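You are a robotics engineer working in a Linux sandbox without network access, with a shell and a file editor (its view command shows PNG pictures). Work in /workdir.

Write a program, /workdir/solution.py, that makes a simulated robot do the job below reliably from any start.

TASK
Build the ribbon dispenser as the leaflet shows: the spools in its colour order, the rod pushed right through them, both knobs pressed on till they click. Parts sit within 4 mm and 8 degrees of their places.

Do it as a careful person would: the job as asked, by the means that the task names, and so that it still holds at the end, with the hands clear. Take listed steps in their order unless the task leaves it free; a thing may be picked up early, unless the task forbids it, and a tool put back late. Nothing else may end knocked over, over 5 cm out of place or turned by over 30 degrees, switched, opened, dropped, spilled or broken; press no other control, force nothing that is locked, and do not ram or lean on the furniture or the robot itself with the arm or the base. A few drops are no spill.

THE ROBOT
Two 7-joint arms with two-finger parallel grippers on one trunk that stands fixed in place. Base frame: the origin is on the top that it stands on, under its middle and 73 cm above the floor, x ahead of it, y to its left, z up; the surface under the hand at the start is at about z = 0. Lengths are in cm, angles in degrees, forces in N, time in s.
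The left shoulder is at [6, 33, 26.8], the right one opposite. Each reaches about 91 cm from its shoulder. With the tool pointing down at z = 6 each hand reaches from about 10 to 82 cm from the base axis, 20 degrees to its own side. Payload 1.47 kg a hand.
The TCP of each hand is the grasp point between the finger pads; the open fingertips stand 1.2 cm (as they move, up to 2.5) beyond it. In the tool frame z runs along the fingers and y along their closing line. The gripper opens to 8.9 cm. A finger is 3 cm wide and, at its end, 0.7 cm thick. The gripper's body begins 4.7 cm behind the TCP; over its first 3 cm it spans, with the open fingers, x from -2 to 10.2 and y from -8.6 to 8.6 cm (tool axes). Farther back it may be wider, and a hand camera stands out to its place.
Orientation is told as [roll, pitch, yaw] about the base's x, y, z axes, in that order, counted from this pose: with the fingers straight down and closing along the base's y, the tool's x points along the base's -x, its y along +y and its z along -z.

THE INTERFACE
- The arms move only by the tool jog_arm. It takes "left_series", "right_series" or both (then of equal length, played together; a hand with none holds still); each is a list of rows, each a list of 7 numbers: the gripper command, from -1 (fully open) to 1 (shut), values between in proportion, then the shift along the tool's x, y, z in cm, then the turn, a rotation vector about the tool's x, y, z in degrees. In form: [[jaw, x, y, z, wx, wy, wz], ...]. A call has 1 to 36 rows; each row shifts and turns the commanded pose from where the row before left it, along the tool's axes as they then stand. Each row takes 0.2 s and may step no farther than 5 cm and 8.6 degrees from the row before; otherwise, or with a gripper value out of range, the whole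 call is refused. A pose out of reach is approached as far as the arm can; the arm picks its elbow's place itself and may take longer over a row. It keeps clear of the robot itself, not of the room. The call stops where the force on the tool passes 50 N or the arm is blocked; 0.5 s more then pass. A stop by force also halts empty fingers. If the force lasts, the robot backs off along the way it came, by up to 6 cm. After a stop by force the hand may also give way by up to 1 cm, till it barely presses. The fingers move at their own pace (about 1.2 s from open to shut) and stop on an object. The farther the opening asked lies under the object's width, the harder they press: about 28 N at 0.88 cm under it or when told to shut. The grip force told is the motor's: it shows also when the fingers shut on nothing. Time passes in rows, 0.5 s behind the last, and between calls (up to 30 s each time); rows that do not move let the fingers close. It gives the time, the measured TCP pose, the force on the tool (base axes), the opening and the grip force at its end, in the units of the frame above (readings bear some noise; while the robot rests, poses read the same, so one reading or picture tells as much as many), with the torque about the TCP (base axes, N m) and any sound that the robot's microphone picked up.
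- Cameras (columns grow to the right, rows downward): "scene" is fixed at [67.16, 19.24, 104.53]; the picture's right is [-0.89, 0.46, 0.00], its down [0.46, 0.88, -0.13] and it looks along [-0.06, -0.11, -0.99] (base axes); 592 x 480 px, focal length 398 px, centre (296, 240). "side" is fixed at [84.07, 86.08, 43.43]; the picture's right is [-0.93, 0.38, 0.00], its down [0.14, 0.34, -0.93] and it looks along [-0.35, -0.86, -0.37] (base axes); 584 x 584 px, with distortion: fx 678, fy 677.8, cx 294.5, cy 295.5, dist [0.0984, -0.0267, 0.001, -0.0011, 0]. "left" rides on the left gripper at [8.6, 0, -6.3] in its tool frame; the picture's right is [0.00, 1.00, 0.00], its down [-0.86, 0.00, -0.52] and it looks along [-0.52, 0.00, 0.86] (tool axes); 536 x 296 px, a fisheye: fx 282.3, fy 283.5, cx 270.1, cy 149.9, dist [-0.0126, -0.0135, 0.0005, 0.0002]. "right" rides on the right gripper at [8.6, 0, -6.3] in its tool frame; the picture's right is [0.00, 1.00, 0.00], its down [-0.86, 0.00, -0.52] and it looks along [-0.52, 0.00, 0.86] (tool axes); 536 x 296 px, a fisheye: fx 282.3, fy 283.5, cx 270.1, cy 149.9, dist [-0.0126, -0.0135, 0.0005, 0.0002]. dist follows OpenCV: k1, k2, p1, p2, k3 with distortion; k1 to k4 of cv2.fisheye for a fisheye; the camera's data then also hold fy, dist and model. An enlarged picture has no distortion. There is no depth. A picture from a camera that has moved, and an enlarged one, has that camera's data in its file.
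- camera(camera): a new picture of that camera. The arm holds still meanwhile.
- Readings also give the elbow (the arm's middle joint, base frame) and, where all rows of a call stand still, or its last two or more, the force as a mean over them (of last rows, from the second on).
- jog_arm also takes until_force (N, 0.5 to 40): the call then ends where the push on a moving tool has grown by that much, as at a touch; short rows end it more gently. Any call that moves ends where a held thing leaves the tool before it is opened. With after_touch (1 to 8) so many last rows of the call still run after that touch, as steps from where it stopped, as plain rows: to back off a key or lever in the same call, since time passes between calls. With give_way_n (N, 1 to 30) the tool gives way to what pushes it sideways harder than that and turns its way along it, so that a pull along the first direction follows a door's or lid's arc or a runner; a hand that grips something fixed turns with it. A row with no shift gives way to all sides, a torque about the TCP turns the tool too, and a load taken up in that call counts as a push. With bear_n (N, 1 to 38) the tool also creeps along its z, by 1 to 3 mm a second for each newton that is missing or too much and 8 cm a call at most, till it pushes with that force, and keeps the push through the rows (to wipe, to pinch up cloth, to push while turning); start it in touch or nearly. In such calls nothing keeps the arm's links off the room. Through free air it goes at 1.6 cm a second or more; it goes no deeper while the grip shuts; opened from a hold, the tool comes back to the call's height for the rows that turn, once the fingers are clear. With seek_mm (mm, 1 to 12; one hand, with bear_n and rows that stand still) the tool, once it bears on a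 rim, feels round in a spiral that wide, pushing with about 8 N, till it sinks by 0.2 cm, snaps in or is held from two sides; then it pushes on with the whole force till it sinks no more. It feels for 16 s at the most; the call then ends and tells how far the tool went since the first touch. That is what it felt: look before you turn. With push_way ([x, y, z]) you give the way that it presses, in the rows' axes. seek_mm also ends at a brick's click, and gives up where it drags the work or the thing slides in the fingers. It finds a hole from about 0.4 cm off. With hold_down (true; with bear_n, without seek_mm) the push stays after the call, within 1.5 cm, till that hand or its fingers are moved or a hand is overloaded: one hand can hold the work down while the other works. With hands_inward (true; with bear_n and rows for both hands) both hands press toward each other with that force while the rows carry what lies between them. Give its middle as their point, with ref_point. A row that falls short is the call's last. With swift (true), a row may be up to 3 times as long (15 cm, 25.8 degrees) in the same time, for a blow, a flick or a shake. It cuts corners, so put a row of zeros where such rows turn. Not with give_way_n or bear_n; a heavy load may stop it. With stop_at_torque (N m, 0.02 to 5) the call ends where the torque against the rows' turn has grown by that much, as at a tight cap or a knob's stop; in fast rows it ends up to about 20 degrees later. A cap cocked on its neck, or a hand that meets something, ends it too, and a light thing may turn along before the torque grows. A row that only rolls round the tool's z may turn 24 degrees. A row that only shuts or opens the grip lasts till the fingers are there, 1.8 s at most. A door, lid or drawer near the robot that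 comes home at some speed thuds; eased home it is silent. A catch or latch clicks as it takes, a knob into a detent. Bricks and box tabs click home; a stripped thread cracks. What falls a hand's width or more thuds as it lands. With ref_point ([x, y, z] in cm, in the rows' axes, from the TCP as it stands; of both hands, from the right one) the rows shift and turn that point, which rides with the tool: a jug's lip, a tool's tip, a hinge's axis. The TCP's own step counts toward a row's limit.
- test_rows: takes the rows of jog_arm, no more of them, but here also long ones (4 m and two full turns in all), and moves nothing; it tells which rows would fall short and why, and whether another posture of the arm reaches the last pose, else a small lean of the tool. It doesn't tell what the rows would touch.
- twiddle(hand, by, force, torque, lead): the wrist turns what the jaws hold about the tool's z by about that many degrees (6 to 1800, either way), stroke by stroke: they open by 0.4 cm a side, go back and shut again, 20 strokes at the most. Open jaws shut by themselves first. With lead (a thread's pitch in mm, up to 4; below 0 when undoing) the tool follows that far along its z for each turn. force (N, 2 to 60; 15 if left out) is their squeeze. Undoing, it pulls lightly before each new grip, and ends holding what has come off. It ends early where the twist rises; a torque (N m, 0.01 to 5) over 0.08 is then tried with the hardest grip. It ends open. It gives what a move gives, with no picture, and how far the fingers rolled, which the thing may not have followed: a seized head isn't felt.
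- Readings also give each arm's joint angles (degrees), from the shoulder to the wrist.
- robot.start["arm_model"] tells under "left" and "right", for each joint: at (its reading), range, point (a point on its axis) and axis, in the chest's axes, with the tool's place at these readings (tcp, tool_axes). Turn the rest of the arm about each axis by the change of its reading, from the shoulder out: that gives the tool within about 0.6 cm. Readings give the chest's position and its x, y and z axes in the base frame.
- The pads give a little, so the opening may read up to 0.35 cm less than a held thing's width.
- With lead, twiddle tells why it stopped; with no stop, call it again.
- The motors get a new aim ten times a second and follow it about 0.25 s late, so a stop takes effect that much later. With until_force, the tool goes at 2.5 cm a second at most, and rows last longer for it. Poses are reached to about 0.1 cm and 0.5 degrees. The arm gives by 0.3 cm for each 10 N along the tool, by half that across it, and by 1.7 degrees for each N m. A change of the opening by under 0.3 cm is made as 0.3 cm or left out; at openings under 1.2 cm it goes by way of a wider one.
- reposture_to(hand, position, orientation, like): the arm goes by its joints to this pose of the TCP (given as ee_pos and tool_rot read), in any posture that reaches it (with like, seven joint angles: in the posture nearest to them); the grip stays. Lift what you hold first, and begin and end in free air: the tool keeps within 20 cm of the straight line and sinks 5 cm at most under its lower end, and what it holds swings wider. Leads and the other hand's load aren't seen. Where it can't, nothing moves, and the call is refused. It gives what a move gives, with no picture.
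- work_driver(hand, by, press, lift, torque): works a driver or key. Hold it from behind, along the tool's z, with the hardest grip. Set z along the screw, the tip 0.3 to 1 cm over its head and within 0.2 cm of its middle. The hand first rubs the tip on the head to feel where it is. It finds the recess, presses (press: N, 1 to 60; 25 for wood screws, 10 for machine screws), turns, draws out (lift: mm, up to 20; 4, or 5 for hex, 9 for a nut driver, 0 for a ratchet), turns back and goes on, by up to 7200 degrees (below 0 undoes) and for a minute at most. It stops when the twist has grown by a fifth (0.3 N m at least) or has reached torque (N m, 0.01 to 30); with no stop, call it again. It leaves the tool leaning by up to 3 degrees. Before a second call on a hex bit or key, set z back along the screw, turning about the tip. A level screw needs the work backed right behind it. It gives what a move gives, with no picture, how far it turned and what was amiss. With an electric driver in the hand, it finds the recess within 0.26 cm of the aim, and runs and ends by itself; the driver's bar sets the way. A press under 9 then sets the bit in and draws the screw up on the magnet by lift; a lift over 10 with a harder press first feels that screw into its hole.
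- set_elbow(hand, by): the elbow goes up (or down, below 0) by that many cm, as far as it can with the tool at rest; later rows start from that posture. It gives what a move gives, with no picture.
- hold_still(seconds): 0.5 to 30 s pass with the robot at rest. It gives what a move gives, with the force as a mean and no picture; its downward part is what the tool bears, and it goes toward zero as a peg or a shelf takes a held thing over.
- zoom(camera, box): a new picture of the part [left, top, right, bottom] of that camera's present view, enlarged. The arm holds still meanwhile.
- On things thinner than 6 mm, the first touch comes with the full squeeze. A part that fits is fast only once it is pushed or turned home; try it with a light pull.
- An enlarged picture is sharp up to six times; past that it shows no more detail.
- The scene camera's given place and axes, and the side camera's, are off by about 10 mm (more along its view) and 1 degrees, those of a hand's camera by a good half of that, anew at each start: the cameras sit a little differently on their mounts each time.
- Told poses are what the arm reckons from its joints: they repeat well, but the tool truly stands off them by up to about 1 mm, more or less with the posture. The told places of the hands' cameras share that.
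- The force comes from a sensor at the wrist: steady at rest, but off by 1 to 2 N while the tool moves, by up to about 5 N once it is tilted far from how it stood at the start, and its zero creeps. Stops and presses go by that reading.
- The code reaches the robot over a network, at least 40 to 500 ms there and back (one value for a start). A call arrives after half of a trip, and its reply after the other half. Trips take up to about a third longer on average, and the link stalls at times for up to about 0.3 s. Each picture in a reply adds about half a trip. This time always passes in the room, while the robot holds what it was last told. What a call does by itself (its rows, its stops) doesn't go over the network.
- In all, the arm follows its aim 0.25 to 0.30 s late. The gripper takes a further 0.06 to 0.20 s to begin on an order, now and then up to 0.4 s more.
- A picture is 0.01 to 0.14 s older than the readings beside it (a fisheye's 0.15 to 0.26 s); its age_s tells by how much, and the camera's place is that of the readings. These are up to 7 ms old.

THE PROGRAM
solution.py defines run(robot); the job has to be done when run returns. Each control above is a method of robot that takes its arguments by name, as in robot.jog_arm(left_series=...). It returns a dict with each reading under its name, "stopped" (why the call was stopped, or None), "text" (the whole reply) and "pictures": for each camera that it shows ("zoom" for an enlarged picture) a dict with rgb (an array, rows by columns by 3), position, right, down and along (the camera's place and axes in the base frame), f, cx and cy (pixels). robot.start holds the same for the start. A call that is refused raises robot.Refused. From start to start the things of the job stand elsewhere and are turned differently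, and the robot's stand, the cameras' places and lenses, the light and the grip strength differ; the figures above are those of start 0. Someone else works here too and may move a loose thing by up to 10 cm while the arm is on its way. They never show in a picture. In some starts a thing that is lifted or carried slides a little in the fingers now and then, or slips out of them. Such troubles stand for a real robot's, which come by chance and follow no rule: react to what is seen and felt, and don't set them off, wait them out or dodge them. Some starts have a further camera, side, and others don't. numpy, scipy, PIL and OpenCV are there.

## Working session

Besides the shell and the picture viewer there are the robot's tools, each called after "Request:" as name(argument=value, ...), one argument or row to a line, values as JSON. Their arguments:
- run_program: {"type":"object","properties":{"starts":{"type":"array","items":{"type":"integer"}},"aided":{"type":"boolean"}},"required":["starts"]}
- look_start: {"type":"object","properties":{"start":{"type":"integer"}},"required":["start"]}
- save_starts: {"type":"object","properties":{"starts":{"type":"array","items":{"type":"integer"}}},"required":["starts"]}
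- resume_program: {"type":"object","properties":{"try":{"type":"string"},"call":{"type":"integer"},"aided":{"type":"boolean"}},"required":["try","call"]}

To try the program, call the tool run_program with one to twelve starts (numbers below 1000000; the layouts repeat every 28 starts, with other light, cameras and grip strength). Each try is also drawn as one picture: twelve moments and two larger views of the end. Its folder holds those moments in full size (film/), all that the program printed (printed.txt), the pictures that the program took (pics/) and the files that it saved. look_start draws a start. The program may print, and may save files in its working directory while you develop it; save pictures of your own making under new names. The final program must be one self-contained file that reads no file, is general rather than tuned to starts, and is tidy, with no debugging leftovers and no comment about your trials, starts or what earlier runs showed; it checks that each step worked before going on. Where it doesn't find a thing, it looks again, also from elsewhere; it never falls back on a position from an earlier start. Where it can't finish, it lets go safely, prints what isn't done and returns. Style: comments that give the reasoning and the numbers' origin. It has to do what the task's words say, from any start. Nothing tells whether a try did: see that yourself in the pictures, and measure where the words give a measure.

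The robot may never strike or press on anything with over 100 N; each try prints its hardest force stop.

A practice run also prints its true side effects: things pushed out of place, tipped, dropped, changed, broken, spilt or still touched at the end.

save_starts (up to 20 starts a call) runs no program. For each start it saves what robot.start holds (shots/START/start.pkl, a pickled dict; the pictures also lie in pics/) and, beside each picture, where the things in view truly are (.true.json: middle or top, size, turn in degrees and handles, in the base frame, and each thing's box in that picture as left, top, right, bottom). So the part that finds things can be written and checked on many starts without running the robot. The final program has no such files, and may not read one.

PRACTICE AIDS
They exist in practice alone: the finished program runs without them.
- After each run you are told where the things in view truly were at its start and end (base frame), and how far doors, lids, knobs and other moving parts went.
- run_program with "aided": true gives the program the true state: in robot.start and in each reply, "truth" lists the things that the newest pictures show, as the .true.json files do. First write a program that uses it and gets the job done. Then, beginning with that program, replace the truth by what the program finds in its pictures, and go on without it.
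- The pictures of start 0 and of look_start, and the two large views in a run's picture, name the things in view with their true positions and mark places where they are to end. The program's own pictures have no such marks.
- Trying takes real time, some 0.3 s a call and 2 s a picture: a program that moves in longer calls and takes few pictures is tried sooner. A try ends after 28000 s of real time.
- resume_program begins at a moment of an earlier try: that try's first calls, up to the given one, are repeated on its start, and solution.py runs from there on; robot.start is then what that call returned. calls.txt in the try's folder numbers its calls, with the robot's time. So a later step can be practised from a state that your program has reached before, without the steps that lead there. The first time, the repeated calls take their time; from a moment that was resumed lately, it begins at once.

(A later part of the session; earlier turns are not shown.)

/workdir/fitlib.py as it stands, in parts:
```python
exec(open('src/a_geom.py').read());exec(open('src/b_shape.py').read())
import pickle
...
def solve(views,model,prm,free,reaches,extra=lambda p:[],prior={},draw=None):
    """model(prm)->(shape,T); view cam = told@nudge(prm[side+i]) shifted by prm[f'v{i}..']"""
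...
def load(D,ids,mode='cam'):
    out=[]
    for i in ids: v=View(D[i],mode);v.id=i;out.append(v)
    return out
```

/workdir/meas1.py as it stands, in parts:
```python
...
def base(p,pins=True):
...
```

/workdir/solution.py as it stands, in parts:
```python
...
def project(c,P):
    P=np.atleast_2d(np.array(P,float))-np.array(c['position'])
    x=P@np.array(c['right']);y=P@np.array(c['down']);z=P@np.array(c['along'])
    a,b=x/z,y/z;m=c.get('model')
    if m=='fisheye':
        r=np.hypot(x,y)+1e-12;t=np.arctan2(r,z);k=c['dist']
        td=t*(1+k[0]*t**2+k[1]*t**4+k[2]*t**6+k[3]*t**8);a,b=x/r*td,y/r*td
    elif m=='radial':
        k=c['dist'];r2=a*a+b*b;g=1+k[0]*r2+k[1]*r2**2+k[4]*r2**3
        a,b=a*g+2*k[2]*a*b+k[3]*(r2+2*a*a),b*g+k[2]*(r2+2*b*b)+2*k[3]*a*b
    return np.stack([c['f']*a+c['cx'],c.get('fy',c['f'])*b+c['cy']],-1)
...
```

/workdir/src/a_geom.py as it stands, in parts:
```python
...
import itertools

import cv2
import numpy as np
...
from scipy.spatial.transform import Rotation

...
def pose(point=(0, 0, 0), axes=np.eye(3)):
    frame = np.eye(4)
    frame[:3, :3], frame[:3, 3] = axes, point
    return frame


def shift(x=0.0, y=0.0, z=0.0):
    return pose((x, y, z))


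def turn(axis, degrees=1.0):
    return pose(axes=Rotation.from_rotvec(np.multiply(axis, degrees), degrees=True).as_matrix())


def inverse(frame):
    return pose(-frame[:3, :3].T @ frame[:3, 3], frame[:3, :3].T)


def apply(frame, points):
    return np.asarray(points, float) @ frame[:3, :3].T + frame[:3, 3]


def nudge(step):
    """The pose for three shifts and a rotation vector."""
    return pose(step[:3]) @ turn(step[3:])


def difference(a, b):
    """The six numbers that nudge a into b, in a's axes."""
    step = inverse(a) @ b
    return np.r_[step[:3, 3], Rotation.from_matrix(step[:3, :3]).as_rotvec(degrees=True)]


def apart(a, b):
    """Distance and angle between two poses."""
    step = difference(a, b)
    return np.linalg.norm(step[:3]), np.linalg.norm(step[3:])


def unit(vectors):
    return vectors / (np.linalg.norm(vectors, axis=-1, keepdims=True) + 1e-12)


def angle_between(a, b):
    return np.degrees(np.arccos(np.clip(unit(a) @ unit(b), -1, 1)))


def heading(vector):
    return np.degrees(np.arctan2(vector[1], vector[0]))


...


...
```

View /workdir/v/a.png

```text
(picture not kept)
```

```bash
cd /workdir
cat > src/b_shape.py <<'E'
# --------------------------------------------------------------------------------------------------
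# Shapes: the edges that a camera can see of a thing, and the solids that hide edges or stand in the way
# --------------------------------------------------------------------------------------------------

class Solid:
    """A box along its thing's axes or, with an axis (0, 1, 2), the cylinder that fills that box."""

    def __init__(self, low, high, axis=None):
        self.centre, self.half = np.add(low, high) / 2, np.abs(np.subtract(high, low)) / 2
        self.axis, self.across = axis, [i for i in range(3) if i != axis]

    def distance(self, points):
        offset = points - self.centre
        excess = np.abs(offset) - self.half
        if self.axis is not None:
            radial = np.linalg.norm(offset[:, self.across], axis=1) - self.half[self.across[0]]
            excess = np.c_[excess[:, self.axis], radial]
        return np.linalg.norm(np.maximum(excess, 0), axis=1) + np.minimum(excess.max(1), 0)

    def hides(self, points, eye):
        """Which rays from the points to the eye cross the solid, shrunk so that its own edges stay in sight."""
        start, ray, half = points - self.centre, eye - points + 1e-9, self.half - 0.02
        planes = np.stack([(-half - start) / ray, (half - start) / ray])
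        enter, leave = np.maximum(planes.min(0).max(1), 0), np.minimum(planes.max(0).min(1), 1)
        if self.axis is not None:
            start, ray = start[:, self.across], ray[:, self.across]
            a, b, c = (ray ** 2).sum(1), (start * ray).sum(1), (start ** 2).sum(1) - half[self.across[0]] ** 2
            root = np.sqrt(np.maximum(b * b - a * c, 0))
            enter, leave = np.maximum(enter, (-b - root) / a), np.minimum(leave, (-b + root) / a)
        return leave > enter

    def skin(self, spacing):
        """Points on the surface."""
        steps = [np.linspace(-1, 1, int(np.ceil(2 * half / spacing)) + 1) for half in self.half]
        points = grid(*steps)
        points = points[np.abs(points).max(1) > 0.999]
        if self.axis is not None:
            square = points[:, self.across]
            points[:, self.across] = unit(square) * np.abs(square).max(1, keepdims=True)
        return self.centre + points * self.half


class Shape:
    """Edges as points with tangents, round bodies whose outline depends on the eye, solids and colours."""

    def __init__(self, spacing):
        self.spacing = spacing
        self.sharp, self.rounds, self.solids = [], [], []
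        self.paint, self.painted = None, np.zeros((0, 3))

    def _stations(self, length):
        count = max(2, int(round(length / self.spacing)))
        return (np.arange(count)[:, None] + 0.5) / count

    def _line(self, start, end):
        span = np.subtract(end, start)
        points = start + self._stations(np.linalg.norm(span)) * span
        return points, np.tile(unit(span), (len(points), 1))

    def lines(self, *corners):
        self.sharp += [self._line(start, end) for start, end in zip(corners, corners[1:])]

    def rectangle(self, x0, x1, y0, y1, z):
        self.lines((x0, y0, z), (x1, y0, z), (x1, y1, z), (x0, y1, z), (x0, y0, z))

    def circle(self, centre, axis, radius, sweep=360):
        """A circle about Y or Z, or its part from +X on (about Y: over the top). Small ones are sampled densely."""
        other = np.abs(np.cross(axis, X))
        angle = self._stations(np.radians(sweep) * max(radius, 0.9)) * np.radians(sweep)
        self.sharp.append((centre + radius * (np.cos(angle) * X + np.sin(angle) * other),
                           np.cos(angle) * other - np.sin(angle) * X))

    def round(self, start, end, radius, end_radius=None):
        """The outline of a cylinder or a cone."""
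        self.rounds.append((start, end, radius, radius if end_radius is None else end_radius))

    def solid(self, low, high, axis=None):
        self.solids.append(Solid(low, high, axis))
        return self

    def edges(self, eye):
        found = list(self.sharp)
        for start, end, radius, end_radius in self.rounds:
            axis = unit(end - start)
            out = (eye - start) - ((eye - start) @ axis) * axis
            ratio = radius / np.linalg.norm(out)
            for side in (-1, 1) if ratio < 1 else ():
                normal = ratio * unit(out) + side * np.sqrt(1 - ratio ** 2) * np.cross(axis, unit(out))
                found.append(self._line(start + radius * normal, end + end_radius * normal))
        return [np.vstack(column) for column in zip(*found)]

    @functools.cached_property
    def skin(self):
        return np.vstack([solid.skin(0.5) for solid in self.solids])

    @functools.cached_property
    def bounds(self):
        return Solid(np.min([solid.centre - solid.half for solid in self.solids], axis=0),
                     np.max([solid.centre + solid.half for solid in self.solids], axis=0))


class Thing:
    """A shape at a pose."""

    def __init__(self, shape, frame):
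        self.shape, self.frame = shape, frame

    @property
    def point(self):
        return self.frame[:3, 3]

    def distance(self, points):
        """How near the nearest of the points comes; exact up to 3 cm, a lower bound beyond."""
        local = apply(inverse(self.frame), points)
        rough = self.shape.bounds.distance(local)
        if rough.min() > 3:
            return rough.min()
        return min(3, *(solid.distance(local[rough <= 3]).min() for solid in self.shape.solids))

    def hides(self, points, eye):
        back = inverse(self.frame)
        local, eye = apply(back, points), apply(back, eye)
        hidden = self.shape.bounds.hides(local, eye)
        if hidden.any():
            hidden[hidden] = np.any([solid.hides(local[hidden], eye) for solid in self.shape.solids], axis=0)
        return hidden
E
cat > src/c_kit.py <<'E'
# --------------------------------------------------------------------------------------------------
# The kit. Its sizes are measured on the parts; where anything stands is always found in pictures.
# --------------------------------------------------------------------------------------------------

# The leaflet's order, left to right for someone who faces the base's pins.
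COLOUR_ORDER = ("red", "orange", "yellow", "green", "teal", "blue", "purple", "pink", "white", "black")

BASE_HEIGHT = 2.2     # the base's top over the mat
MAT_HEIGHT = 1.1      # the mat's top over the table
POCKET_PITCH = 2.36
SLOT_Y = 12.8         # the end plates' slots, from the middle of the row
AXLE_Z = 1.5          # the spools' bores and the plates' holes over the top of the base, or of a rack
PIN_X, PIN_Y, PIN_TOP = 5.27, 10.5, 2.2
COLLAR = 0.3          # the bar rests on a collar round each pin
ROD_LENGTH = 27.8     # from the handle to the tip


def base_shape():
    """Origin on top, in the middle of the pockets; x towards the pins, y from red to black."""
    shape = Shape(0.4)
    shape.rectangle(-3.53, 6.47, -14.5, 14.5, 0)
    pockets = [((i - 4.5) * POCKET_PITCH, 0.97) for i in range(10)] + [(-SLOT_Y, 0.32), (SLOT_Y, 0.32)]
    for (y, half), (chamfer, z) in itertools.product(pockets, ((0, -0.125), (0.122, 0))):
        shape.rectangle(-2.07 - chamfer, 2.07 + chamfer, y - half - chamfer, y + half + chamfer, z)
    shape.solid((-3.53, -14.5, -BASE_HEIGHT), (6.47, 14.5, -0.11))
    for side in (-1, 1):
        foot = np.array([PIN_X, side * PIN_Y, 0])
        shape.circle(foot + COLLAR * Z, Z, 0.7)
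        shape.circle(foot + PIN_TOP * Z, Z, 0.25)
        shape.round(foot + COLLAR * Z, foot + (PIN_TOP - 0.35) * Z, 0.345)
        shape.solid(foot - (0.7, 0.7, 0), foot + (0.7, 0.7, COLLAR), 2)
        shape.solid(foot - (0.3, 0.3, 0), foot + (0.3, 0.3, PIN_TOP), 2)
        for x in (-4.5, 4.0):  # the cleats that hold the base's corners
            shape.solid((x, side * 12.3, -BASE_HEIGHT), (x + 3.4, side * 15.5, -1.2))
    shape.paint, shape.painted = "walnut", grid((-2.9, 3.3, 5.5), (-13.5, -7, 0, 7, 13.5), (0,))
    return shape


def spool_shape():
    """Origin in the middle, y along the bore."""
    shape = Shape(0.25)
    for side in (-1, 1):
        for y, radius in ((0.9, 2.495), (0.9, 2.09), (0.9, 1.195), (0.9, 0.78), (0.765, 2.495), (0.765, 2.31)):
            shape.circle(side * y * Y, Y, radius)
        shape.solid((-2.5, side * 0.765, -2.5), (2.5, side * 0.9, 2.5), 1)
    shape.round(-0.765 * Y, 0.765 * Y, 2.31)
    shape.solid((-2.31, -0.8, -2.31), (2.31, 0.8, 2.31), 1)
    shape.painted = np.vstack([apply(turn(Y, spin), [(2.31, -0.35, 0), (2.31, 0, 0), (2.31, 0.35, 0),
                                                     (1.65, -0.9, 0), (1.65, 0.9, 0)]) for spin in range(0, 360, 15)])
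    return shape


def plate_shape():
    """Origin in the hole, y through it, z from the tenon to the round top."""
    shape = Shape(0.2)
    for y in (-0.3, 0.3):
        shape.circle(y * Y, Y, 0.55)
        shape.circle(y * Y + 0.5 * Z, Y, 2.8, 180)
        shape.lines(*[(x, y, z) for x, z in ((2.8, 0.5), (2.8, -1.5), (2.0, -1.5), (2.0, -3.0),
                                             (-2.0, -3.0), (-2.0, -1.5), (-2.8, -1.5), (-2.8, 0.5))])
    shape.solid((-2.8, -0.3, -2.3), (2.8, 0.3, 3.3), 1)
    shape.solid((-2.8, -0.3, -1.5), (2.8, 0.3, 0.5))
    shape.solid((-2.0, -0.3, -3.0), (2.0, 0.3, 0))
    shape.paint, shape.painted = "beech", grid((-1.4, 1.4), (-0.3, 0.3), (-0.7, 0.8, 2.2))
    return shape


def rod_shape():
    """Origin where the shaft leaves the handle, y from the tip to the handle."""
    shape = Shape(0.2)
    shape.circle(0.03 * Y, Y, 0.86)
    shape.circle(2.42 * Y, Y, 0.74)
    shape.round(0 * Y, 2.2 * Y, 0.89)
    shape.round(0 * Y, (0.6 - ROD_LENGTH) * Y, 0.37)
    shape.round((0.6 - ROD_LENGTH) * Y, -ROD_LENGTH * Y, 0.37, 0.13)
    shape.solid((-0.87, 0.03, -0.87), (0.87, 2.3, 0.87), 1)
    shape.solid((-0.36, 0.6 - ROD_LENGTH, -0.36), (0.36, 0, 0.36), 1)
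    shape.paint, shape.painted = "red", np.vstack([apply(turn(Y, spin), grid((0.89,), (0.6, 1.2, 1.8), (0,)))
                                                   for spin in range(0, 360, 30)])
    return shape


def bar_shape():
    """Origin in the middle, y along the bar, z along its holes."""
    shape = Shape(0.2)
    for z in (-0.5, 0.5):
        shape.rectangle(-0.795, 0.795, -11.98, 11.98, z)
        for side in (-1, 1):
            shape.circle(side * PIN_Y * Y + z * Z, Z, 0.4)
    shape.solid((-0.8, -11.98, -0.5), (0.8, 11.98, 0.5))
    shape.paint, shape.painted = "beech", np.vstack([grid((0,), range(-9, 10, 3), (-0.5, 0.5)),
                                                     grid((-0.8, 0.8), range(-9, 10, 6), (0,))])
    return shape


def knob_shape():
    """Origin in the mouth of its bore, z towards its dome."""
    shape = Shape(0.1)
    shape.circle(0 * Z, Z, 0.9)
    shape.circle(1.4 * Z, Z, 0.9)
    shape.round(0 * Z, 1.4 * Z, 0.9)
    shape.solid((-0.9, -0.9, 0), (0.9, 0.9, 1.4), 2)
    shape.solid((-0.45, -0.45, 1.3), (0.45, 0.45, 1.65), 2)
    shape.paint, shape.painted = "red", np.vstack([apply(turn(Z, spin), [(0.9, 0, 0.7), (0.4, 0, 1.65)])
                                                   for spin in range(0, 360, 45)])
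    return shape


BASE, SPOOL, PLATE, ROD, BAR, KNOB = (make() for make in (base_shape, spool_shape, plate_shape, rod_shape,
                                                         bar_shape, knob_shape))
E
python3 - <<'E'
s=open('src/a_geom.py').read()
s=s.replace("import itertools\n","import functools\nimport itertools\n").replace("from scipy.spatial","from scipy.optimize import least_squares, linear_sum_assignment\nfrom scipy.spatial")
s+='''

def grid(xs, ys, zs):
    return np.stack(np.meshgrid(xs, ys, zs, indexing="ij"), axis=-1).reshape(-1, 3).astype(float)


def spread(reach, step):
    """Steps from -reach to reach, with 0 among them."""
    return np.arange(-int(reach / step + 1e-6), int(reach / step + 1e-6) + 1) * step
'''
open('src/a_geom.py','w').write(s)
E
cat > src/d_vision.py <<'E'
# --------------------------------------------------------------------------------------------------
# Vision: shapes are matched to the edges in pictures
# --------------------------------------------------------------------------------------------------

# Brightness and two hue axes, from logarithms of R, G and B: so shade and exposure change only the first.
OPPONENT = np.array([[1, 1, 1], [3, -3, 0], [1.5, 1.5, -3]], np.float32) / 3

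# Hues against the grey of the mat (red - green, yellow - blue), and how far light and gloss may carry them.
PAINTS = {"walnut": ((0.36, 0.33), 0.24), "beech": ((0.24, 0.45), 0.25), "red": ((1.05, 0.3), 0.62)}


def told_camera(picture):
    axes = np.stack([picture["right"], picture["down"], picture["along"]], axis=1)
    return pose(picture["position"], Rotation.from_matrix(axes).as_matrix())


def lens_pixels(picture, local):
    """Where points in the camera's axes fall in its picture, through its lens."""
    lens = np.array([[picture["f"], 0, picture["cx"]], [0, picture.get("fy", picture["f"]), picture["cy"]], [0, 0, 1]])
    project = cv2.fisheye.projectPoints if picture.get("model") == "fisheye" else cv2.projectPoints
    distortion = np.array(picture.get("dist", np.zeros(5)), float)
    return project(np.array(local, float).reshape(-1, 1, 3), np.zeros(3), np.zeros(3), lens, distortion)[0][:, 0]


def sample(image, pixels):
    """The image's values at a 2-D array of pixels; zero outside."""
    pixels = pixels.astype(np.float32)
    return np.concatenate([cv2.remap(image, pixels[row:row + 30000], None, cv2.INTER_LINEAR)
                           for row in range(0, len(pixels), 30000)])  # remap takes under 32767 rows


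class View:
    """A picture freed of distortion, with its camera's pose and the fingers that stand in it."""

    def __init__(self, picture, camera, tool=None, fingers=(), grey=(0, 0)):
        self.camera, self.tool, self.fingers, self.grey = camera, tool, list(fingers), grey
        self.focal, self.centre = picture["f"], np.array([picture["cx"], picture["cy"]]) - 0.5
        image = np.log(picture["rgb"].astype(np.float32) + 12) @ OPPONENT.T  # 12 keeps the grain of dark parts down
        self.valid = np.ones(image.shape[:2], np.float32)
        if picture.get("model"):
            rows, columns = (int(1.35 * size) for size in image.shape[:2])  # room for the unbent corners
            self.centre = np.array([columns, rows]) / 2
            rays = grid(np.arange(columns) - self.centre[0], np.arange(rows) - self.centre[1], [self.focal])
            source = lens_pixels(picture, rays).reshape(columns, rows, 2).transpose(1, 0, 2) - 0.5
            image, self.valid = sample(image, source), sample(self.valid, source)
        self.valid = cv2.erode(self.valid, np.ones((9, 9)), borderType=cv2.BORDER_CONSTANT, borderValue=0)
        self.image = cv2.GaussianBlur(image, (0, 0), 0.8)
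        self._fields = {}

    @property
    def eye(self):
        return self.camera[:3, 3]

    def project(self, points):
        local = (points - self.eye) @ self.camera[:3, :3]
        return self.centre + self.focal * local[..., :2] / np.maximum(local[..., 2:], 0.1)

    def scale(self, points):
        """Pixels to the cm at these points."""
        return self.focal / max(np.median((np.atleast_2d(points) - self.eye) @ self.camera[:3, 2]), 3)

    def shows(self, points, screens=()):
        seen = sample(self.valid, self.project(points)[None])[0] > 0.99
        for screen in [*screens, *self.fingers]:
            if seen.any():
                seen[seen] = ~screen.hides(points[seen], self.eye)
        return seen

    def edges(self, thing, screens=None):
        """Edge points that face the eye, and their normals in the picture; with screens, only those in sight."""
        points, tangents = thing.shape.edges(apply(inverse(thing.frame), self.eye))
        points, tangents = apply(thing.frame, points), tangents @ thing.frame[:3, :3].T
        seen = ~thing.hides(points, self.eye) if screens is None else self.shows(points, [thing, *screens])
        points, tangents = points[seen], tangents[seen]
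        return points, unit(self.project(points + 0.01 * tangents) - self.project(points))[:, ::-1] * (1, -1)

    def field(self, blur):
        """Each pixel's edge direction as a doubled angle, near length 1 on any clear edge, smeared by blur pixels."""
        blur = round(2 ** (round(2 * np.log2(max(blur, 0.5))) / 2), 2)
        if blur not in self._fields:
            smooth = max(0.3, 0.4 * blur)
            image = cv2.GaussianBlur(self.image, (0, 0), smooth)
            dx, dy = (cv2.Sobel(image, cv2.CV_32F, *order, scale=1 / 8) for order in ((1, 0), (0, 1)))
            xx, yy, xy = (dx * dx).sum(2), (dy * dy).sum(2), (dx * dy).sum(2)
            faint = 0.04 / np.hypot(1.6, smooth)  # the slope of a step of a tenth in brightness
            field = np.dstack([xx - yy, 2 * xy]) * (self.valid / (xx + yy + np.float32(faint ** 2)))[..., None]
            self._fields[blur] = cv2.GaussianBlur(field, (0, 0), 0.7 * blur)
        return self._fields[blur]

    def agreement(self, pixels, normals, blur):
        """For each row of pixels: 1 where all lie on edges with these normals, about 0 on a blank or in clutter."""
        doubled = np.c_[normals[:, 0] ** 2 - normals[:, 1] ** 2, 2 * normals[:, 0] * normals[:, 1]]
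        return sample(self.field(blur), pixels).reshape(len(pixels), -1) @ doubled.ravel() / len(normals)

    def nearest_edges(self, pixels, normals, reach):
        """The edge nearest to each pixel along its normal, to a fraction of a pixel, and its weight."""
        steps = spread(np.ceil(reach) + 1.5, 0.5)
        line = pixels[:, None] + steps[:, None] * normals[:, None]
        sideways = normals[:, None, ::-1] * (1, -1)
        profile = np.mean([sample(self.image, line + offset * sideways) for offset in (-2, -0.7, 0.7, 2)], axis=0)
        slope, steps = np.linalg.norm(profile[:, 2:] - profile[:, :-2], axis=2), steps[2:-2]
        before, here, after = slope[:, :-2], slope[:, 1:-1], slope[:, 2:]
        peak = (here >= before) & (here > after) & (here > 0.015) & (sample(self.valid, line[:, 2:-2]) > 0.99)
        best = np.argmax(peak * np.minimum(here, 0.1) * np.exp(-2 * (steps / reach) ** 2), axis=1)
        before, here, after, peak = (values[np.arange(len(best)), best] for values in (before, here, after, peak))
        offset = peak * (steps[best] + 0.25 * (before - after) / np.minimum(before - 2 * here + after, -1e-9))
        return pixels + offset[:, None] * normals, peak * np.minimum(here / 0.07, 1)

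    def colour(self, points, screens=()):
        """The median brightness and hue at those of the points that are in sight."""
        points = points[self.shows(points, screens)]
        if not len(points):
            return None
        return np.median(sample(self.image, self.project(points)[None])[0], axis=0) - (0, *self.grey)

    def painted(self, pixels, paint):
        """For each row of pixels, the share that has the paint's hue."""
        hue, slack = PAINTS[paint]
        return (np.linalg.norm(sample(self.image, pixels)[..., 1:] - self.grey - hue, axis=2) < slack).mean(1)


def scan(shape, frames, offsets, view, blur, screens=None):
    """Tries each pose at each offset; gives each pose's best as (score, pose), the best first. blur is in cm."""
    found = []
    for frame in frames:
        thing, tried = Thing(shape, frame), offsets
        if shape.paint:
            spots = apply(frame, shape.painted)
            spots = spots[~thing.hides(spots, view.eye) if screens is None else view.shows(spots, [thing, *screens])]
            if len(spots):
                tried = offsets[view.painted(view.project(spots + offsets[:, None]), shape.paint) > 0.55]
        if not len(tried):
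            continue
        points, normals = view.edges(thing, screens)
        if len(points) < 20:
            continue
        some = np.linspace(0, len(points) - 1, min(len(points), 40 + len(points) // 6)).astype(int)
        scores = view.agreement(view.project(points[some] + tried[:, None]), normals[some], blur * view.scale(points))
        found.append((scores.max(), shift(*tried[scores.argmax()]) @ frame))
    return sorted(found, key=lambda entry: -entry[0])


class Fit(Thing):
    """A shape drawn on to the edges in some views, from a guess up to reach cm off.

    slack tells how far the guess may be off along and about the axes of pivot (the guess's own if none): it holds
    what the pictures don't tell. quality is the share of the edges in sight that the pictures bear out.
    """

    def __init__(self, shape, guess, views, slack, screens=(), reach=0.25, pivot=None):
        super().__init__(shape, guess)
        self.quality, self.matches = 0.0, []
        pivot = guess if pivot is None else pivot
        step, stiffness = np.zeros(6), np.diag(1 / np.square(slack))
        for distance in np.r_[np.geomspace(reach, 0.05, 6), 0.05]:
            self.matches = [match for view in views if (match := self._match(view, screens, distance))]
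            if not self.matches:
                return
            here = pivot @ nudge(step)
            slopes, misses, weights, reaches = (np.concatenate(column) for column in zip(
                *[self._linearise(match, here) for match in self.matches]))
            change = np.zeros(6)
            for share in (0.6, 0.4, 0.3, 0.3):  # of the reach: farther misses are other edges, and fade out
                trust = weights / (1 + ((misses + slopes @ change) / (share * reaches)) ** 2) ** 2 / reaches ** 2
                change = -np.linalg.solve(slopes.T @ (slopes * trust[:, None]) + stiffness,
                                          slopes.T @ (trust * misses) + stiffness @ step)
            step = difference(pivot, here @ nudge(change))
            self.frame = pivot @ nudge(step) @ inverse(pivot) @ guess
        self._grade(views, screens)

    def _match(self, view, screens, distance):
        points, normals = view.edges(self, screens)
        if len(points) < 12:
            return None
        reach = max(2.0, distance * view.scale(points))
        pixels, weights = view.nearest_edges(view.project(points), normals, reach)
        return view, apply(inverse(self.frame), points), pixels, normals, weights, reach

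    def _linearise(self, match, pivot):
        view, local, pixels, normals, weights, reach = match
        points = apply(self.frame, local)
        misses = [((view.project(apply(pivot @ nudge(step) @ inverse(pivot), points)) - pixels) * normals).sum(1)
                  for step in np.vstack([np.zeros(6), 1e-4 * np.eye(6)])]
        return (np.array(misses[1:]) - misses[0]).T / 1e-4, misses[0], weights, np.full(len(weights), reach)

    def _grade(self, views, screens):
        total, self.count = 0.0, 0
        for view in views:
            points, normals = view.edges(self, screens)
            if len(points):
                total += len(points) * view.agreement(view.project(points)[None], normals, 0.02 * view.scale(points))[0]
                self.count += len(points)
        self.quality = total / max(self.count, 40)  # a few points alone prove nothing


def best_fit(shape, frames, offsets, view, slack, screens=(), blur=0.12, tries=3, pivot=None):
    """Scans round the poses and fits the most likely ones; None where the shape's paint isn't there."""
    fits = [Fit(shape, frame, [view], slack, screens, 2 * blur, pivot)
            for _, frame in scan(shape, frames, offsets, view, blur, screens)[:tries]]
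    return max(fits, key=lambda fit: fit.quality, default=None)
E
cat > t1.py <<'E'
import glob,pickle,json,time
for f in sorted(glob.glob('src/[a-d]_*.py')): exec(open(f).read())
def find_base(view):
    found=[]
    offs=grid(spread(10,.4),spread(10,.4),[0])
    for c in grid(range(30,91,20),range(-50,51,20),[3.3]):
        if view.shows(c[None])[0]:
            found+=scan(BASE,[pose(c)@turn(Z,a) for a in range(0,360,3)],offs,view,.3)[:2]
    found.sort(key=lambda e:-e[0])
    return sorted([Fit(BASE,f,[view],(1,1,1,.3,.3,3),reach=.6) for _,f in found[:6]],key=lambda f:-f.quality)
for s in range(28):
    d=pickle.load(open(f'shots/{s}/start.pkl','rb'));t=json.load(open(f'shots/{s}/pics/000_scene.true.json'))['things']
    bar=[x for x in t if 'bar' in x['name']][0];B=pose(bar['centre'])@turn(Z,bar['yaw']-90)@shift(-19,0,1.7)
    p=d['pictures']['scene'];v=View(p,told_camera(p));t0=time.time()
    g=v.colour(apply(B,grid([8,9,10,15,16],range(-12,13,2),[-2.2])))
    px=v.image.reshape(-1,3)[:,1:];h=px[np.argsort(np.abs(px).sum(1))[:len(px)//5]]
    v.grey=np.median(h,0)
    F=find_base(v)
    print(s,np.round(g[1:],2),np.round(v.grey,2),np.round(v.colour(apply(F[0].frame,BASE.painted))[1:],2),np.round(difference(B,F[0].frame)[[0,1,2,5]],1),round(F[0].quality,2),[round(float(f.quality),2) for f in F if apart(f.frame,F[0].frame)[0]>1.5][:1],round(time.time()-t0,1))
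E
python3 t1.py
```

```text
Still running in the background as job /tmp/bash_jobs.1000/484b945d8995 (pid 1806).
```

```bash
cd /workdir; sleep 45; cat /tmp/bash_jobs.1000/484b945d8995/stdout; kill -- -$(cat /tmp/bash_jobs.1000/484b945d8995/pid)
cat > t1.py <<'E'
import glob,pickle,json,time
for f in sorted(glob.glob('src/[a-d]_*.py')): exec(open(f).read())
np.set_printoptions(precision=2,suppress=True,linewidth=200)
rows=[]
for s in range(28):
    d=pickle.load(open(f'shots/{s}/start.pkl','rb'));t=json.load(open(f'shots/{s}/pics/000_scene.true.json'))['things']
    bar=[x for x in t if 'bar' in x['name']][0];B=pose(bar['centre'])@turn(Z,bar['yaw']-90)@shift(-19,0,1.7)
    r=[]
    for c in ('scene','left','right'):
        p=d['pictures'][c];v=View(p,told_camera(p))
        g=v.colour(apply(B,grid([8,9,10,15,16],range(-12,13,2),[-2.2])))
        r.append(np.r_[g,v.colour(apply(B,BASE.painted))-g])
    rows.append(r)
rows=np.array(rows)
for i in range(3): print(rows[:,i].min(0),rows[:,i].mean(0),rows[:,i].max(0))
E
python3 t1.py
```

```text
[ 4.19 -0.02  0.07 -0.68  0.12  0.04] [ 4.61  0.07  0.16 -0.15  0.19  0.16] [4.92 0.15 0.26 0.15 0.23 0.25]
[ 4.18  0.    0.05 -0.41  0.23  0.24] [ 4.64  0.07  0.17 -0.28  0.25  0.3 ] [ 4.94  0.15  0.27 -0.13  0.28  0.35]
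[ 4.29  0.02  0.05 -0.4   0.16  0.08] [ 4.59  0.07  0.16 -0.21  0.22  0.21] [ 4.87  0.14  0.26 -0.    0.27  0.34]
```

```bash
cd /workdir; cat > src/e_hand.py <<'E'
# --------------------------------------------------------------------------------------------------
# One arm with its gripper and its camera
# --------------------------------------------------------------------------------------------------

FULL_OPENING = 8.9
FINGERS_DOWN = pose(axes=np.diag([1.0, -1.0, -1.0]))  # the camera on the +x side, the fingers closing along y


class Mishap(Exception):
    """A step didn't go as planned; it may be tried again."""


def fingertip(opening):
    """How far the fingertips stand beyond the TCP: they swing on 5.5 cm links, from 1.2 cm (open) to 2.5."""
    return np.sqrt(5.5 ** 2 - (opening / 2 - 0.9) ** 2) - 3.0


@functools.cache
def gripper_shape(opening):
    shape, half, tip = Shape(1), opening / 2, fingertip(opening)
    for side in (-1, 1):
        shape.solid((-1.5, side * half, tip - 4.0), (1.5, side * (half + 0.7), tip))            # finger
        shape.solid((-0.9, side * half, tip - 4.0), (0.9, side * (half + 1.25), tip - 0.9))     # its backing
        shape.solid((-1.5, side * half, tip - 6.0), (1.5, side * (half + 3.0), tip - 3.6))      # knuckle
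        shape.solid((-1.5, side * 2.0, -9.5), (1.5, side * (6.4 + half / 2), tip - 5.9))        # links
    shape.solid((-2.0, -5.2, -7.7), (2.0, 5.2, -4.7))                                           # palm
    shape.solid((-3.8, -5.2, -16.0), (3.8, 5.2, -7.7))                                          # body
    shape.solid((-6.0, -2.0, -12.5), (-3.8, 2.0, -8.0))                                         # box on its back
    shape.solid((7.0, -1.4, -9.0), (10.6, 1.4, -5.2))                                           # camera
    return shape


@functools.cache
def finger_screen(opening):
    """The fingers as they hide things from the hand's camera, a little larger than they are."""
    shape, half, tip = Shape(1), opening / 2, fingertip(opening)
    for side in (-1, 1):
        shape.solid((-1.7, side * half, -5), (1.7, side * (half + 1.0), tip + 0.2))
        shape.solid((-1.3, side * half, -5), (1.3, side * (half + 1.5), tip - 0.7))
    return shape


class Hand:
    def __init__(self, robot, side):
        self.robot, self.side = robot, side
        self.opening, self.grey = FULL_OPENING, (0, 0)
        self.load = None  # what it holds, posed in the tool's axes
        self.read(robot.start)
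        self.lens = robot.camera(camera=side)["pictures"][side]
        self.mount = self.told_mount = inverse(self.tool) @ told_camera(self.lens)

        model = robot.start["arm_model"][side]
        shoulder, elbow, wrist = (np.array(model["point"][joint]) for joint in (1, 3, 5))
        self.shoulder = shoulder @ np.array(robot.start["chest axes"]) + robot.start["chest position"]
        self.upper_arm, self.forearm = np.linalg.norm(elbow - shoulder), np.linalg.norm(wrist - elbow)
        self.hand_length = abs((model["tcp"] - wrist) @ model["axis"][6])
        self.wrist_offset = np.linalg.norm(np.cross(model["tcp"] - wrist, model["axis"][6]))
        self.roll_sense = -np.sign((model["tcp"] - wrist) @ model["axis"][6])

    def read(self, reply):
        reading = {name[len(self.side) + 1:]: value for name, value in reply.items() if name.startswith(self.side)}
        axes = Rotation.from_euler("xyz", reading["tool_rot"], degrees=True).as_matrix() @ np.diag([-1, 1, -1])
        self.tool = pose(reading["ee_pos"], axes)
        self.width, self.force = reading["width"], np.array(reading["contact_force"])
        self.last_joint = reading["joint angles"][6]

    # ---- The arm's geometry

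    def bearing(self, tool):
        return heading(tool[:3, 3] - self.shoulder)

    def lean_and_roll(self, tool):
        """The tool's lean off the vertical as a rotation vector, and its roll from the middle of the wrist's range."""
        lean = unit(np.cross(-Z, tool[:3, 2])) * angle_between(-Z, tool[:3, 2])
        return lean, (heading((turn(-lean) @ tool)[:3, 0]) - self.bearing(tool) + 180) % 360 - 180

    def posture(self, tool):
        """Shoulder, elbow, wrist and the top of the hand with the elbow up, or None if the pose is out of reach."""
        down = tool[:3, 2]
        top = tool[:3, 3] - self.hand_length * down
        along = top - self.shoulder
        for _ in range(3):  # the wrist stands off the tool's axis on the side that the forearm comes from
            outward = unit(along - (along @ down) * down)
            wrist = top - self.wrist_offset * outward
            span, line = np.linalg.norm(wrist - self.shoulder), unit(wrist - self.shoulder)
            part = (span ** 2 + self.upper_arm ** 2 - self.forearm ** 2) / (2 * span)
            rise = np.sqrt(max(self.upper_arm ** 2 - part ** 2, 0))
            elbow = self.shoulder + part * line + rise * unit(Z - line[2] * line)
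            along = wrist - elbow
        # Keep off the folded and the straight elbow, and 20 degrees off the last joint's stops.
        if 17 < span < self.upper_arm + self.forearm - 1.2 and angle_between(outward, tool[:3, 0]) < 155:
            return np.array([self.shoulder, elbow, wrist, top])
        return None

    def between(self, start, end, step):
        """Poses from start to end, rolling the way round that stays within the wrist's range."""
        (lean0, roll0), (lean1, roll1) = self.lean_and_roll(start), self.lean_and_roll(end)
        near_stop = np.sign(self.roll_sense * self.last_joint)  # at half a turn, only the joint tells which side
        roll0, roll1 = (roll + 360 * near_stop if roll * near_stop < -165 and abs(self.last_joint) > 120 else roll
                        for roll in (roll0, roll1))
        first = np.r_[start[:3, 3], lean0, roll0 + self.bearing(start)]
        change = np.r_[end[:3, 3], lean1, roll1 + self.bearing(end)] - first
        turning = np.linalg.norm(change[3:6]) + abs(change[6])
        count = int(np.ceil(max(np.linalg.norm(change[:3]) / step, turning / min(8, 6 * step), 1)))
        states = first + np.arange(1, count + 1)[:, None] / count * change
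        return [pose(state[:3]) @ turn(state[3:6]) @ turn(Z, state[6]) @ FINGERS_DOWN for state in states]

    # ---- Moving

    def jog(self, steps, **options):
        jaw = float(np.clip(1 - 2 * self.opening / FULL_OPENING, -1, 1))
        rows = [[jaw, *map(float, step)] for step in steps]
        for first in range(0, len(rows), 36):
            reply = self.robot.jog_arm(**{self.side + "_series": rows[first:first + 36]}, **options)
            self.read(reply)
            if reply["stopped"]:
                break
        return reply

    def steps_to(self, targets, step):
        poses = [self.tool]
        for target in targets:
            poses += self.between(poses[-1], target, step)
        return [difference(a, b) for a, b in zip(poses, poses[1:])]

    def move(self, *targets, step=3.0):
        """Through free air, step cm to a row."""
        reply = self.jog(self.steps_to(targets, step))
        distance, angle = apart(self.tool, targets[-1])
        if reply["stopped"] or distance > 1 or angle > 3:
            raise Mishap(f"the {self.side} arm fell short: {reply['stopped'] or 'out of reach'}")

    def settle(self, target):
        """Takes out what a longer move has left over."""
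        for _ in range(3):
            distance, angle = apart(self.tool, target)
            if distance > 0.035 or angle > 0.25:
                self.move(target, step=1.0)

    def feel(self, target, force, step=0.3):
        """Towards the target until the push has grown by force; short steps keep the overshoot small."""
        return self.jog(self.steps_to([target], step), until_force=force)

    def set_opening(self, opening):
        self.opening = opening
        self.jog(np.zeros((3, 6)))

    # ---- Looking

    def look(self, points=None):
        """The camera's whole view, or an enlarged one round the points."""
        self.read(self.robot.hold_still(seconds=0.5))  # a picture is up to 0.26 s older than its readings
        if points is None:
            picture = self.robot.camera(camera=self.side)["pictures"][self.side]
        else:
            local = apply(inverse(self.tool @ self.mount), points)
            local[:, 2] = np.maximum(local[:, 2], 0.1)
            box = square_round(lens_pixels(self.lens, local), self.lens)
            picture = self.robot.zoom(camera=self.side, box=box)["pictures"]["zoom"]
        # The camera's axes are told more finely than the tool's angles.
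        self.tool = pose(self.tool[:3, 3], (told_camera(picture) @ inverse(self.told_mount))[:3, :3])
        fingers = Thing(finger_screen(round(self.width, 1)), self.tool)
        return View(picture, self.tool @ self.mount, self.tool, [fingers], self.grey)


def square_round(pixels, picture):
    """A square box within the picture round those pixels that it holds, for six times enlargement at most."""
    size = np.array(picture["rgb"].shape[1::-1])
    pixels = np.clip(pixels, 0, size)
    half = np.clip(np.ptp(pixels, axis=0).max() / 2 + 4, size.max() / 12, size.min() / 2)
    middle = np.clip((pixels.min(0) + pixels.max(0)) / 2, half, size - half)
    return [int(value) for value in (*(middle - half), *(middle + half))]
E
python3 - <<'E'
s=open('src/d_vision.py').read()
s=s.replace('"walnut": ((0.36, 0.33), 0.24)','"walnut": ((0.25, 0.25), 0.24)')
s+='''

def find_base(view):
    """The base in a fixed camera's view: a reddish oblong on the grey mat whose edges fit. None if it isn't seen."""
    xs, ys, height = np.arange(10, 100), np.arange(-70, 71), MAT_HEIGHT + BASE_HEIGHT
    redness = sample(view.image[..., 1], view.project(grid(xs, ys, [height])).reshape(len(xs), len(ys), 2))
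    redness = np.minimum(redness, 0.4)  # so that a bright red spool counts for no more than the wood
    patch, likely = grid(spread(19, 1), spread(19, 1), [0]), []
    for yaw in range(0, 180, 5):
        x, y, _ = np.abs(apply(turn(Z, -yaw), patch)).T
        inside, around = (x < 4.5) & (y < 14), (x < 9) & (y < 18) & ((x > 6) | (y > 15.5))
        kernel = (inside / inside.sum() - around / around.sum()).reshape(39, 39).astype(np.float32)
        likely.append(cv2.filter2D(redness, -1, kernel))
    likely, fits = np.array(likely), []
    for _ in range(5):
        yaw, row, column = np.unravel_index(likely.argmax(), likely.shape)
        likely[:, max(row - 5, 0):row + 6, max(column - 5, 0):column + 6] = 0
        middle = shift(xs[row], ys[column], height) @ turn(Z, 5 * yaw)
        view.grey = mat_hue(view, middle @ shift(-1.47))
        frames = [middle @ turn(Z, side + spin) @ shift(-1.47) for side in (0, 180) for spin in spread(6, 2)]
        offsets = grid(spread(2.4, 0.3), spread(6, 0.3), [0]) @ middle[:3, :3].T
        fits.append(best_fit(BASE, frames, offsets, view, (1, 1, 1, 0.1, 0.1, 3), blur=0.25))
    return max((fit for fit in fits if fit and fit.quality > 0.25), key=lambda fit: fit.quality, default=None)


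def mat_hue(view, base):
    """The hue that the mat round the base has in this view: the light's and the camera's colour cast."""
    colour = view.colour(apply(base, grid((-5.5, 8, 9, 10), range(-10, 11), [-BASE_HEIGHT])), [Thing(BASE, base)])
    return view.grey if colour is None else colour[1:] + view.grey
'''
open('src/d_vision.py','w').write(s)
E
cat > t1.py <<'E'
import glob,pickle,json,time
for f in sorted(glob.glob('src/[a-d]_*.py')): exec(open(f).read())
np.set_printoptions(precision=2,suppress=True,linewidth=200)
for s in range(28):
    d=pickle.load(open(f'shots/{s}/start.pkl','rb'));t=json.load(open(f'shots/{s}/pics/000_scene.true.json'))['things']
    bar=[x for x in t if 'bar' in x['name']][0];B=pose(bar['centre'])@turn(Z,bar['yaw']-90)@shift(-19,0,1.7)
    p=d['pictures']['scene'];v=View(p,told_camera(p));t0=time.time()
    F=find_base(v)
    print(s,F and (np.round(difference(B,F.frame)[[0,1,2,5]],1).tolist(),round(float(F.quality),2)),round(time.time()-t0,1),flush=True,end=' | ')
E
timeout 300 python3 t1.py
```

```text
0 ([2.3, -0.5, -0.9, -0.1], 0.49) 0.7 | 1 ([0.3, -2.0, -1.1, 0.7], 0.53) 0.9 | 2 ([1.7, -0.8, -1.6, -1.0], 0.51) 0.4 | 3 ([1.7, -1.0, 1.1, -0.6], 0.49) 0.7 | 4 ([0.9, -1.2, -0.1, -0.5], 0.65) 0.7 | 5 ([-1.4, -1.3, 0.7, -0.1], 0.41) 0.6 | 6 ([1.2, 1.8, -0.6, 0.3], 0.57) 0.7 | 7 ([0.3, 0.6, 0.4, 0.9], 0.66) 0.7 | 8 ([0.5, 0.1, 1.0, 0.1], 0.54) 0.9 | 9 ([1.1, 0.3, -1.2, -1.1], 0.64) 0.9 | 10 ([0.9, 0.6, 1.5, -0.7], 0.61) 0.5 | 11 ([1.4, 0.7, -0.1, -1.6], 0.56) 0.6 | 12 ([-0.4, -1.4, 1.1, 0.3], 0.54) 0.7 | 13 ([0.3, -0.6, 0.6, -0.6], 0.48) 0.9 | 14 ([1.4, 0.9, -0.2, 0.7], 0.59) 0.6 | 15 ([1.7, -0.1, 1.3, 1.1], 0.59) 1.1 | 16 ([1.8, 1.1, 0.8, 0.0], 0.48) 0.6 | 17 ([-1.0, 2.7, 0.5, -0.2], 0.41) 0.5 | 18 ([0.7, -0.2, -1.0, 0.1], 0.43) 1.1 | 19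 ([1.0, -0.4, 1.5, 0.6], 0.58) 0.8 | 20 ([0.5, 0.4, -0.7, 1.5], 0.52) 0.8 | 21 ([-0.1, -1.6, 1.0, -0.6], 0.48) 1.1 | 22 ([-0.5, -0.2, -0.4, 0.7], 0.58) 0.9 | 23 ([0.3, -0.4, -1.0, -0.1], 0.6) 0.5 | 24 ([1.4, -0.1, -1.3, -0.1], 0.63) 0.8 | 25 ([-1.0, 2.0, 0.2, -0.2], 0.69) 0.5 | 26 ([-0.8, -2.4, 0.5, 0.5], 0.51) 0.7 | 27 ([-1.1, 0.8, -0.3, -0.2], 0.62) 0.9 | 
```

```bash
cd /workdir; cat > build.sh <<'E'
#!/bin/bash
# build.sh [devfile...]
python3 - "$@" <<'P'
import glob,sys
parts=[open(f).read().rstrip('\n') for f in sorted(glob.glob('src/*.py'))+sys.argv[1:]]
open('solution.py','w').write('\n\n\n'.join(parts)+'\n')
P
python3 -c "import ast;ast.parse(open('solution.py').read())"
E
chmod +x build.sh
cat > probe.py <<'E'
import pickle
def aim(hand, point, yaw, pitch, distance):
    tool = turn(Z, yaw) @ turn(Y, pitch) @ FINGERS_DOWN
    return pose(point - apply(tool @ hand.mount, distance * Z), tool[:3, :3])
def calibrate(hand, base):
    spot = apply(base, (1.5, 7, 0)); bearing = heading(spot - hand.shoulder); fits = []
    for roll, pitch, distance in ((0, -10, 27), (0, 0, 17), (-80, 0, 17), (80, 0, 17), (40, -25, 18), (40, 20, 17)):
        hand.move(aim(hand, spot, bearing + roll, pitch, distance))
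        view = hand.look(apply(base, grid((-4, 7), (0, 15), (0,))) if fits else None)
        view.grey = hand.grey = mat_hue(view, base)
        if fits: frames, offsets = [base], grid(spread(1.8, .2), spread(1.8, .2), spread(.8,.4))
        else: frames, offsets = [base @ turn(Z, a) for a in spread(3, 1.5)], grid(spread(4.5, .3), spread(4.5, .3), spread(3, .75))
        fit = best_fit(BASE, frames, offsets, view, (1, 1, 1, 1, 1, 2), blur=0.2)
        print(hand.side, round(fit.quality, 2), np.round(difference(pose(), fit.frame), 2), np.round(hand.grey,2), hand.last_joint, hand.lean_and_roll(hand.tool)[1])
        fits.append(fit); base = fit.frame
    def misses(v):
        out = []
        for fit in fits:
            view, local, pixels, normals, weights, _ = fit.matches[0]
            view.camera = view.tool @ hand.told_mount @ nudge(v[:6])
            out.append(weights * ((view.project(apply(pose(v[6:9]) @ turn(Z, v[9]), local)) - pixels) * normals).sum(1))
        return np.concatenate(out)
    r = least_squares(misses, np.r_[np.zeros(6), base[:3, 3], heading(base[:3, 0])], loss='soft_l1', f_scale=.5)
    print(np.round(r.x, 3), np.median(np.abs(r.fun)))
    hand.mount = hand.told_mount @ nudge(r.x[:6])
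    return pose(r.x[6:9]) @ turn(Z, r.x[9])
def run(robot):
    H = [Hand(robot, s) for s in ('left', 'right')]
    def park(h):
        h.move(pose([*h.tool[:2, 3], 38], h.tool[:3, :3]), pose([36, h.shoulder[1] * 1.3, 38]) @ FINGERS_DOWN)
    for h in H: park(h)
    p = robot.camera(camera='scene')['pictures']['scene']
    base = find_base(View(p, told_camera(p))).frame
    D = [('scene',p,told_camera(p))]
    p = robot.camera(camera='side')['pictures']['side'];D.append(('side',p,told_camera(p)))
    h = H[0]
    base = calibrate(h, base)
    for P, yaw, pitch, d in (((-20, -10, 12), 90, 35, 55), ((-15, -10, 12), 50, 30, 48), ((-25, -10, 12), 100, 35, 55), ((-10, -10, 12), 70, 35, 40)):
        t = aim(h, apply(base, P), heading(base[:3, 0]) + yaw, pitch, d);print(t[:3,3])
        try: h.move(pose([*h.tool[:2, 3], 35], h.tool[:3, :3]), t)
        except Mishap as e: print(e)
        v = h.look(); D.append(('hand',robot.camera(camera='left')['pictures']['left'], v.camera))
    pickle.dump((base, D), open('L.pkl', 'wb'))
E
./build.sh probe.py
```

```text
(no output)
```

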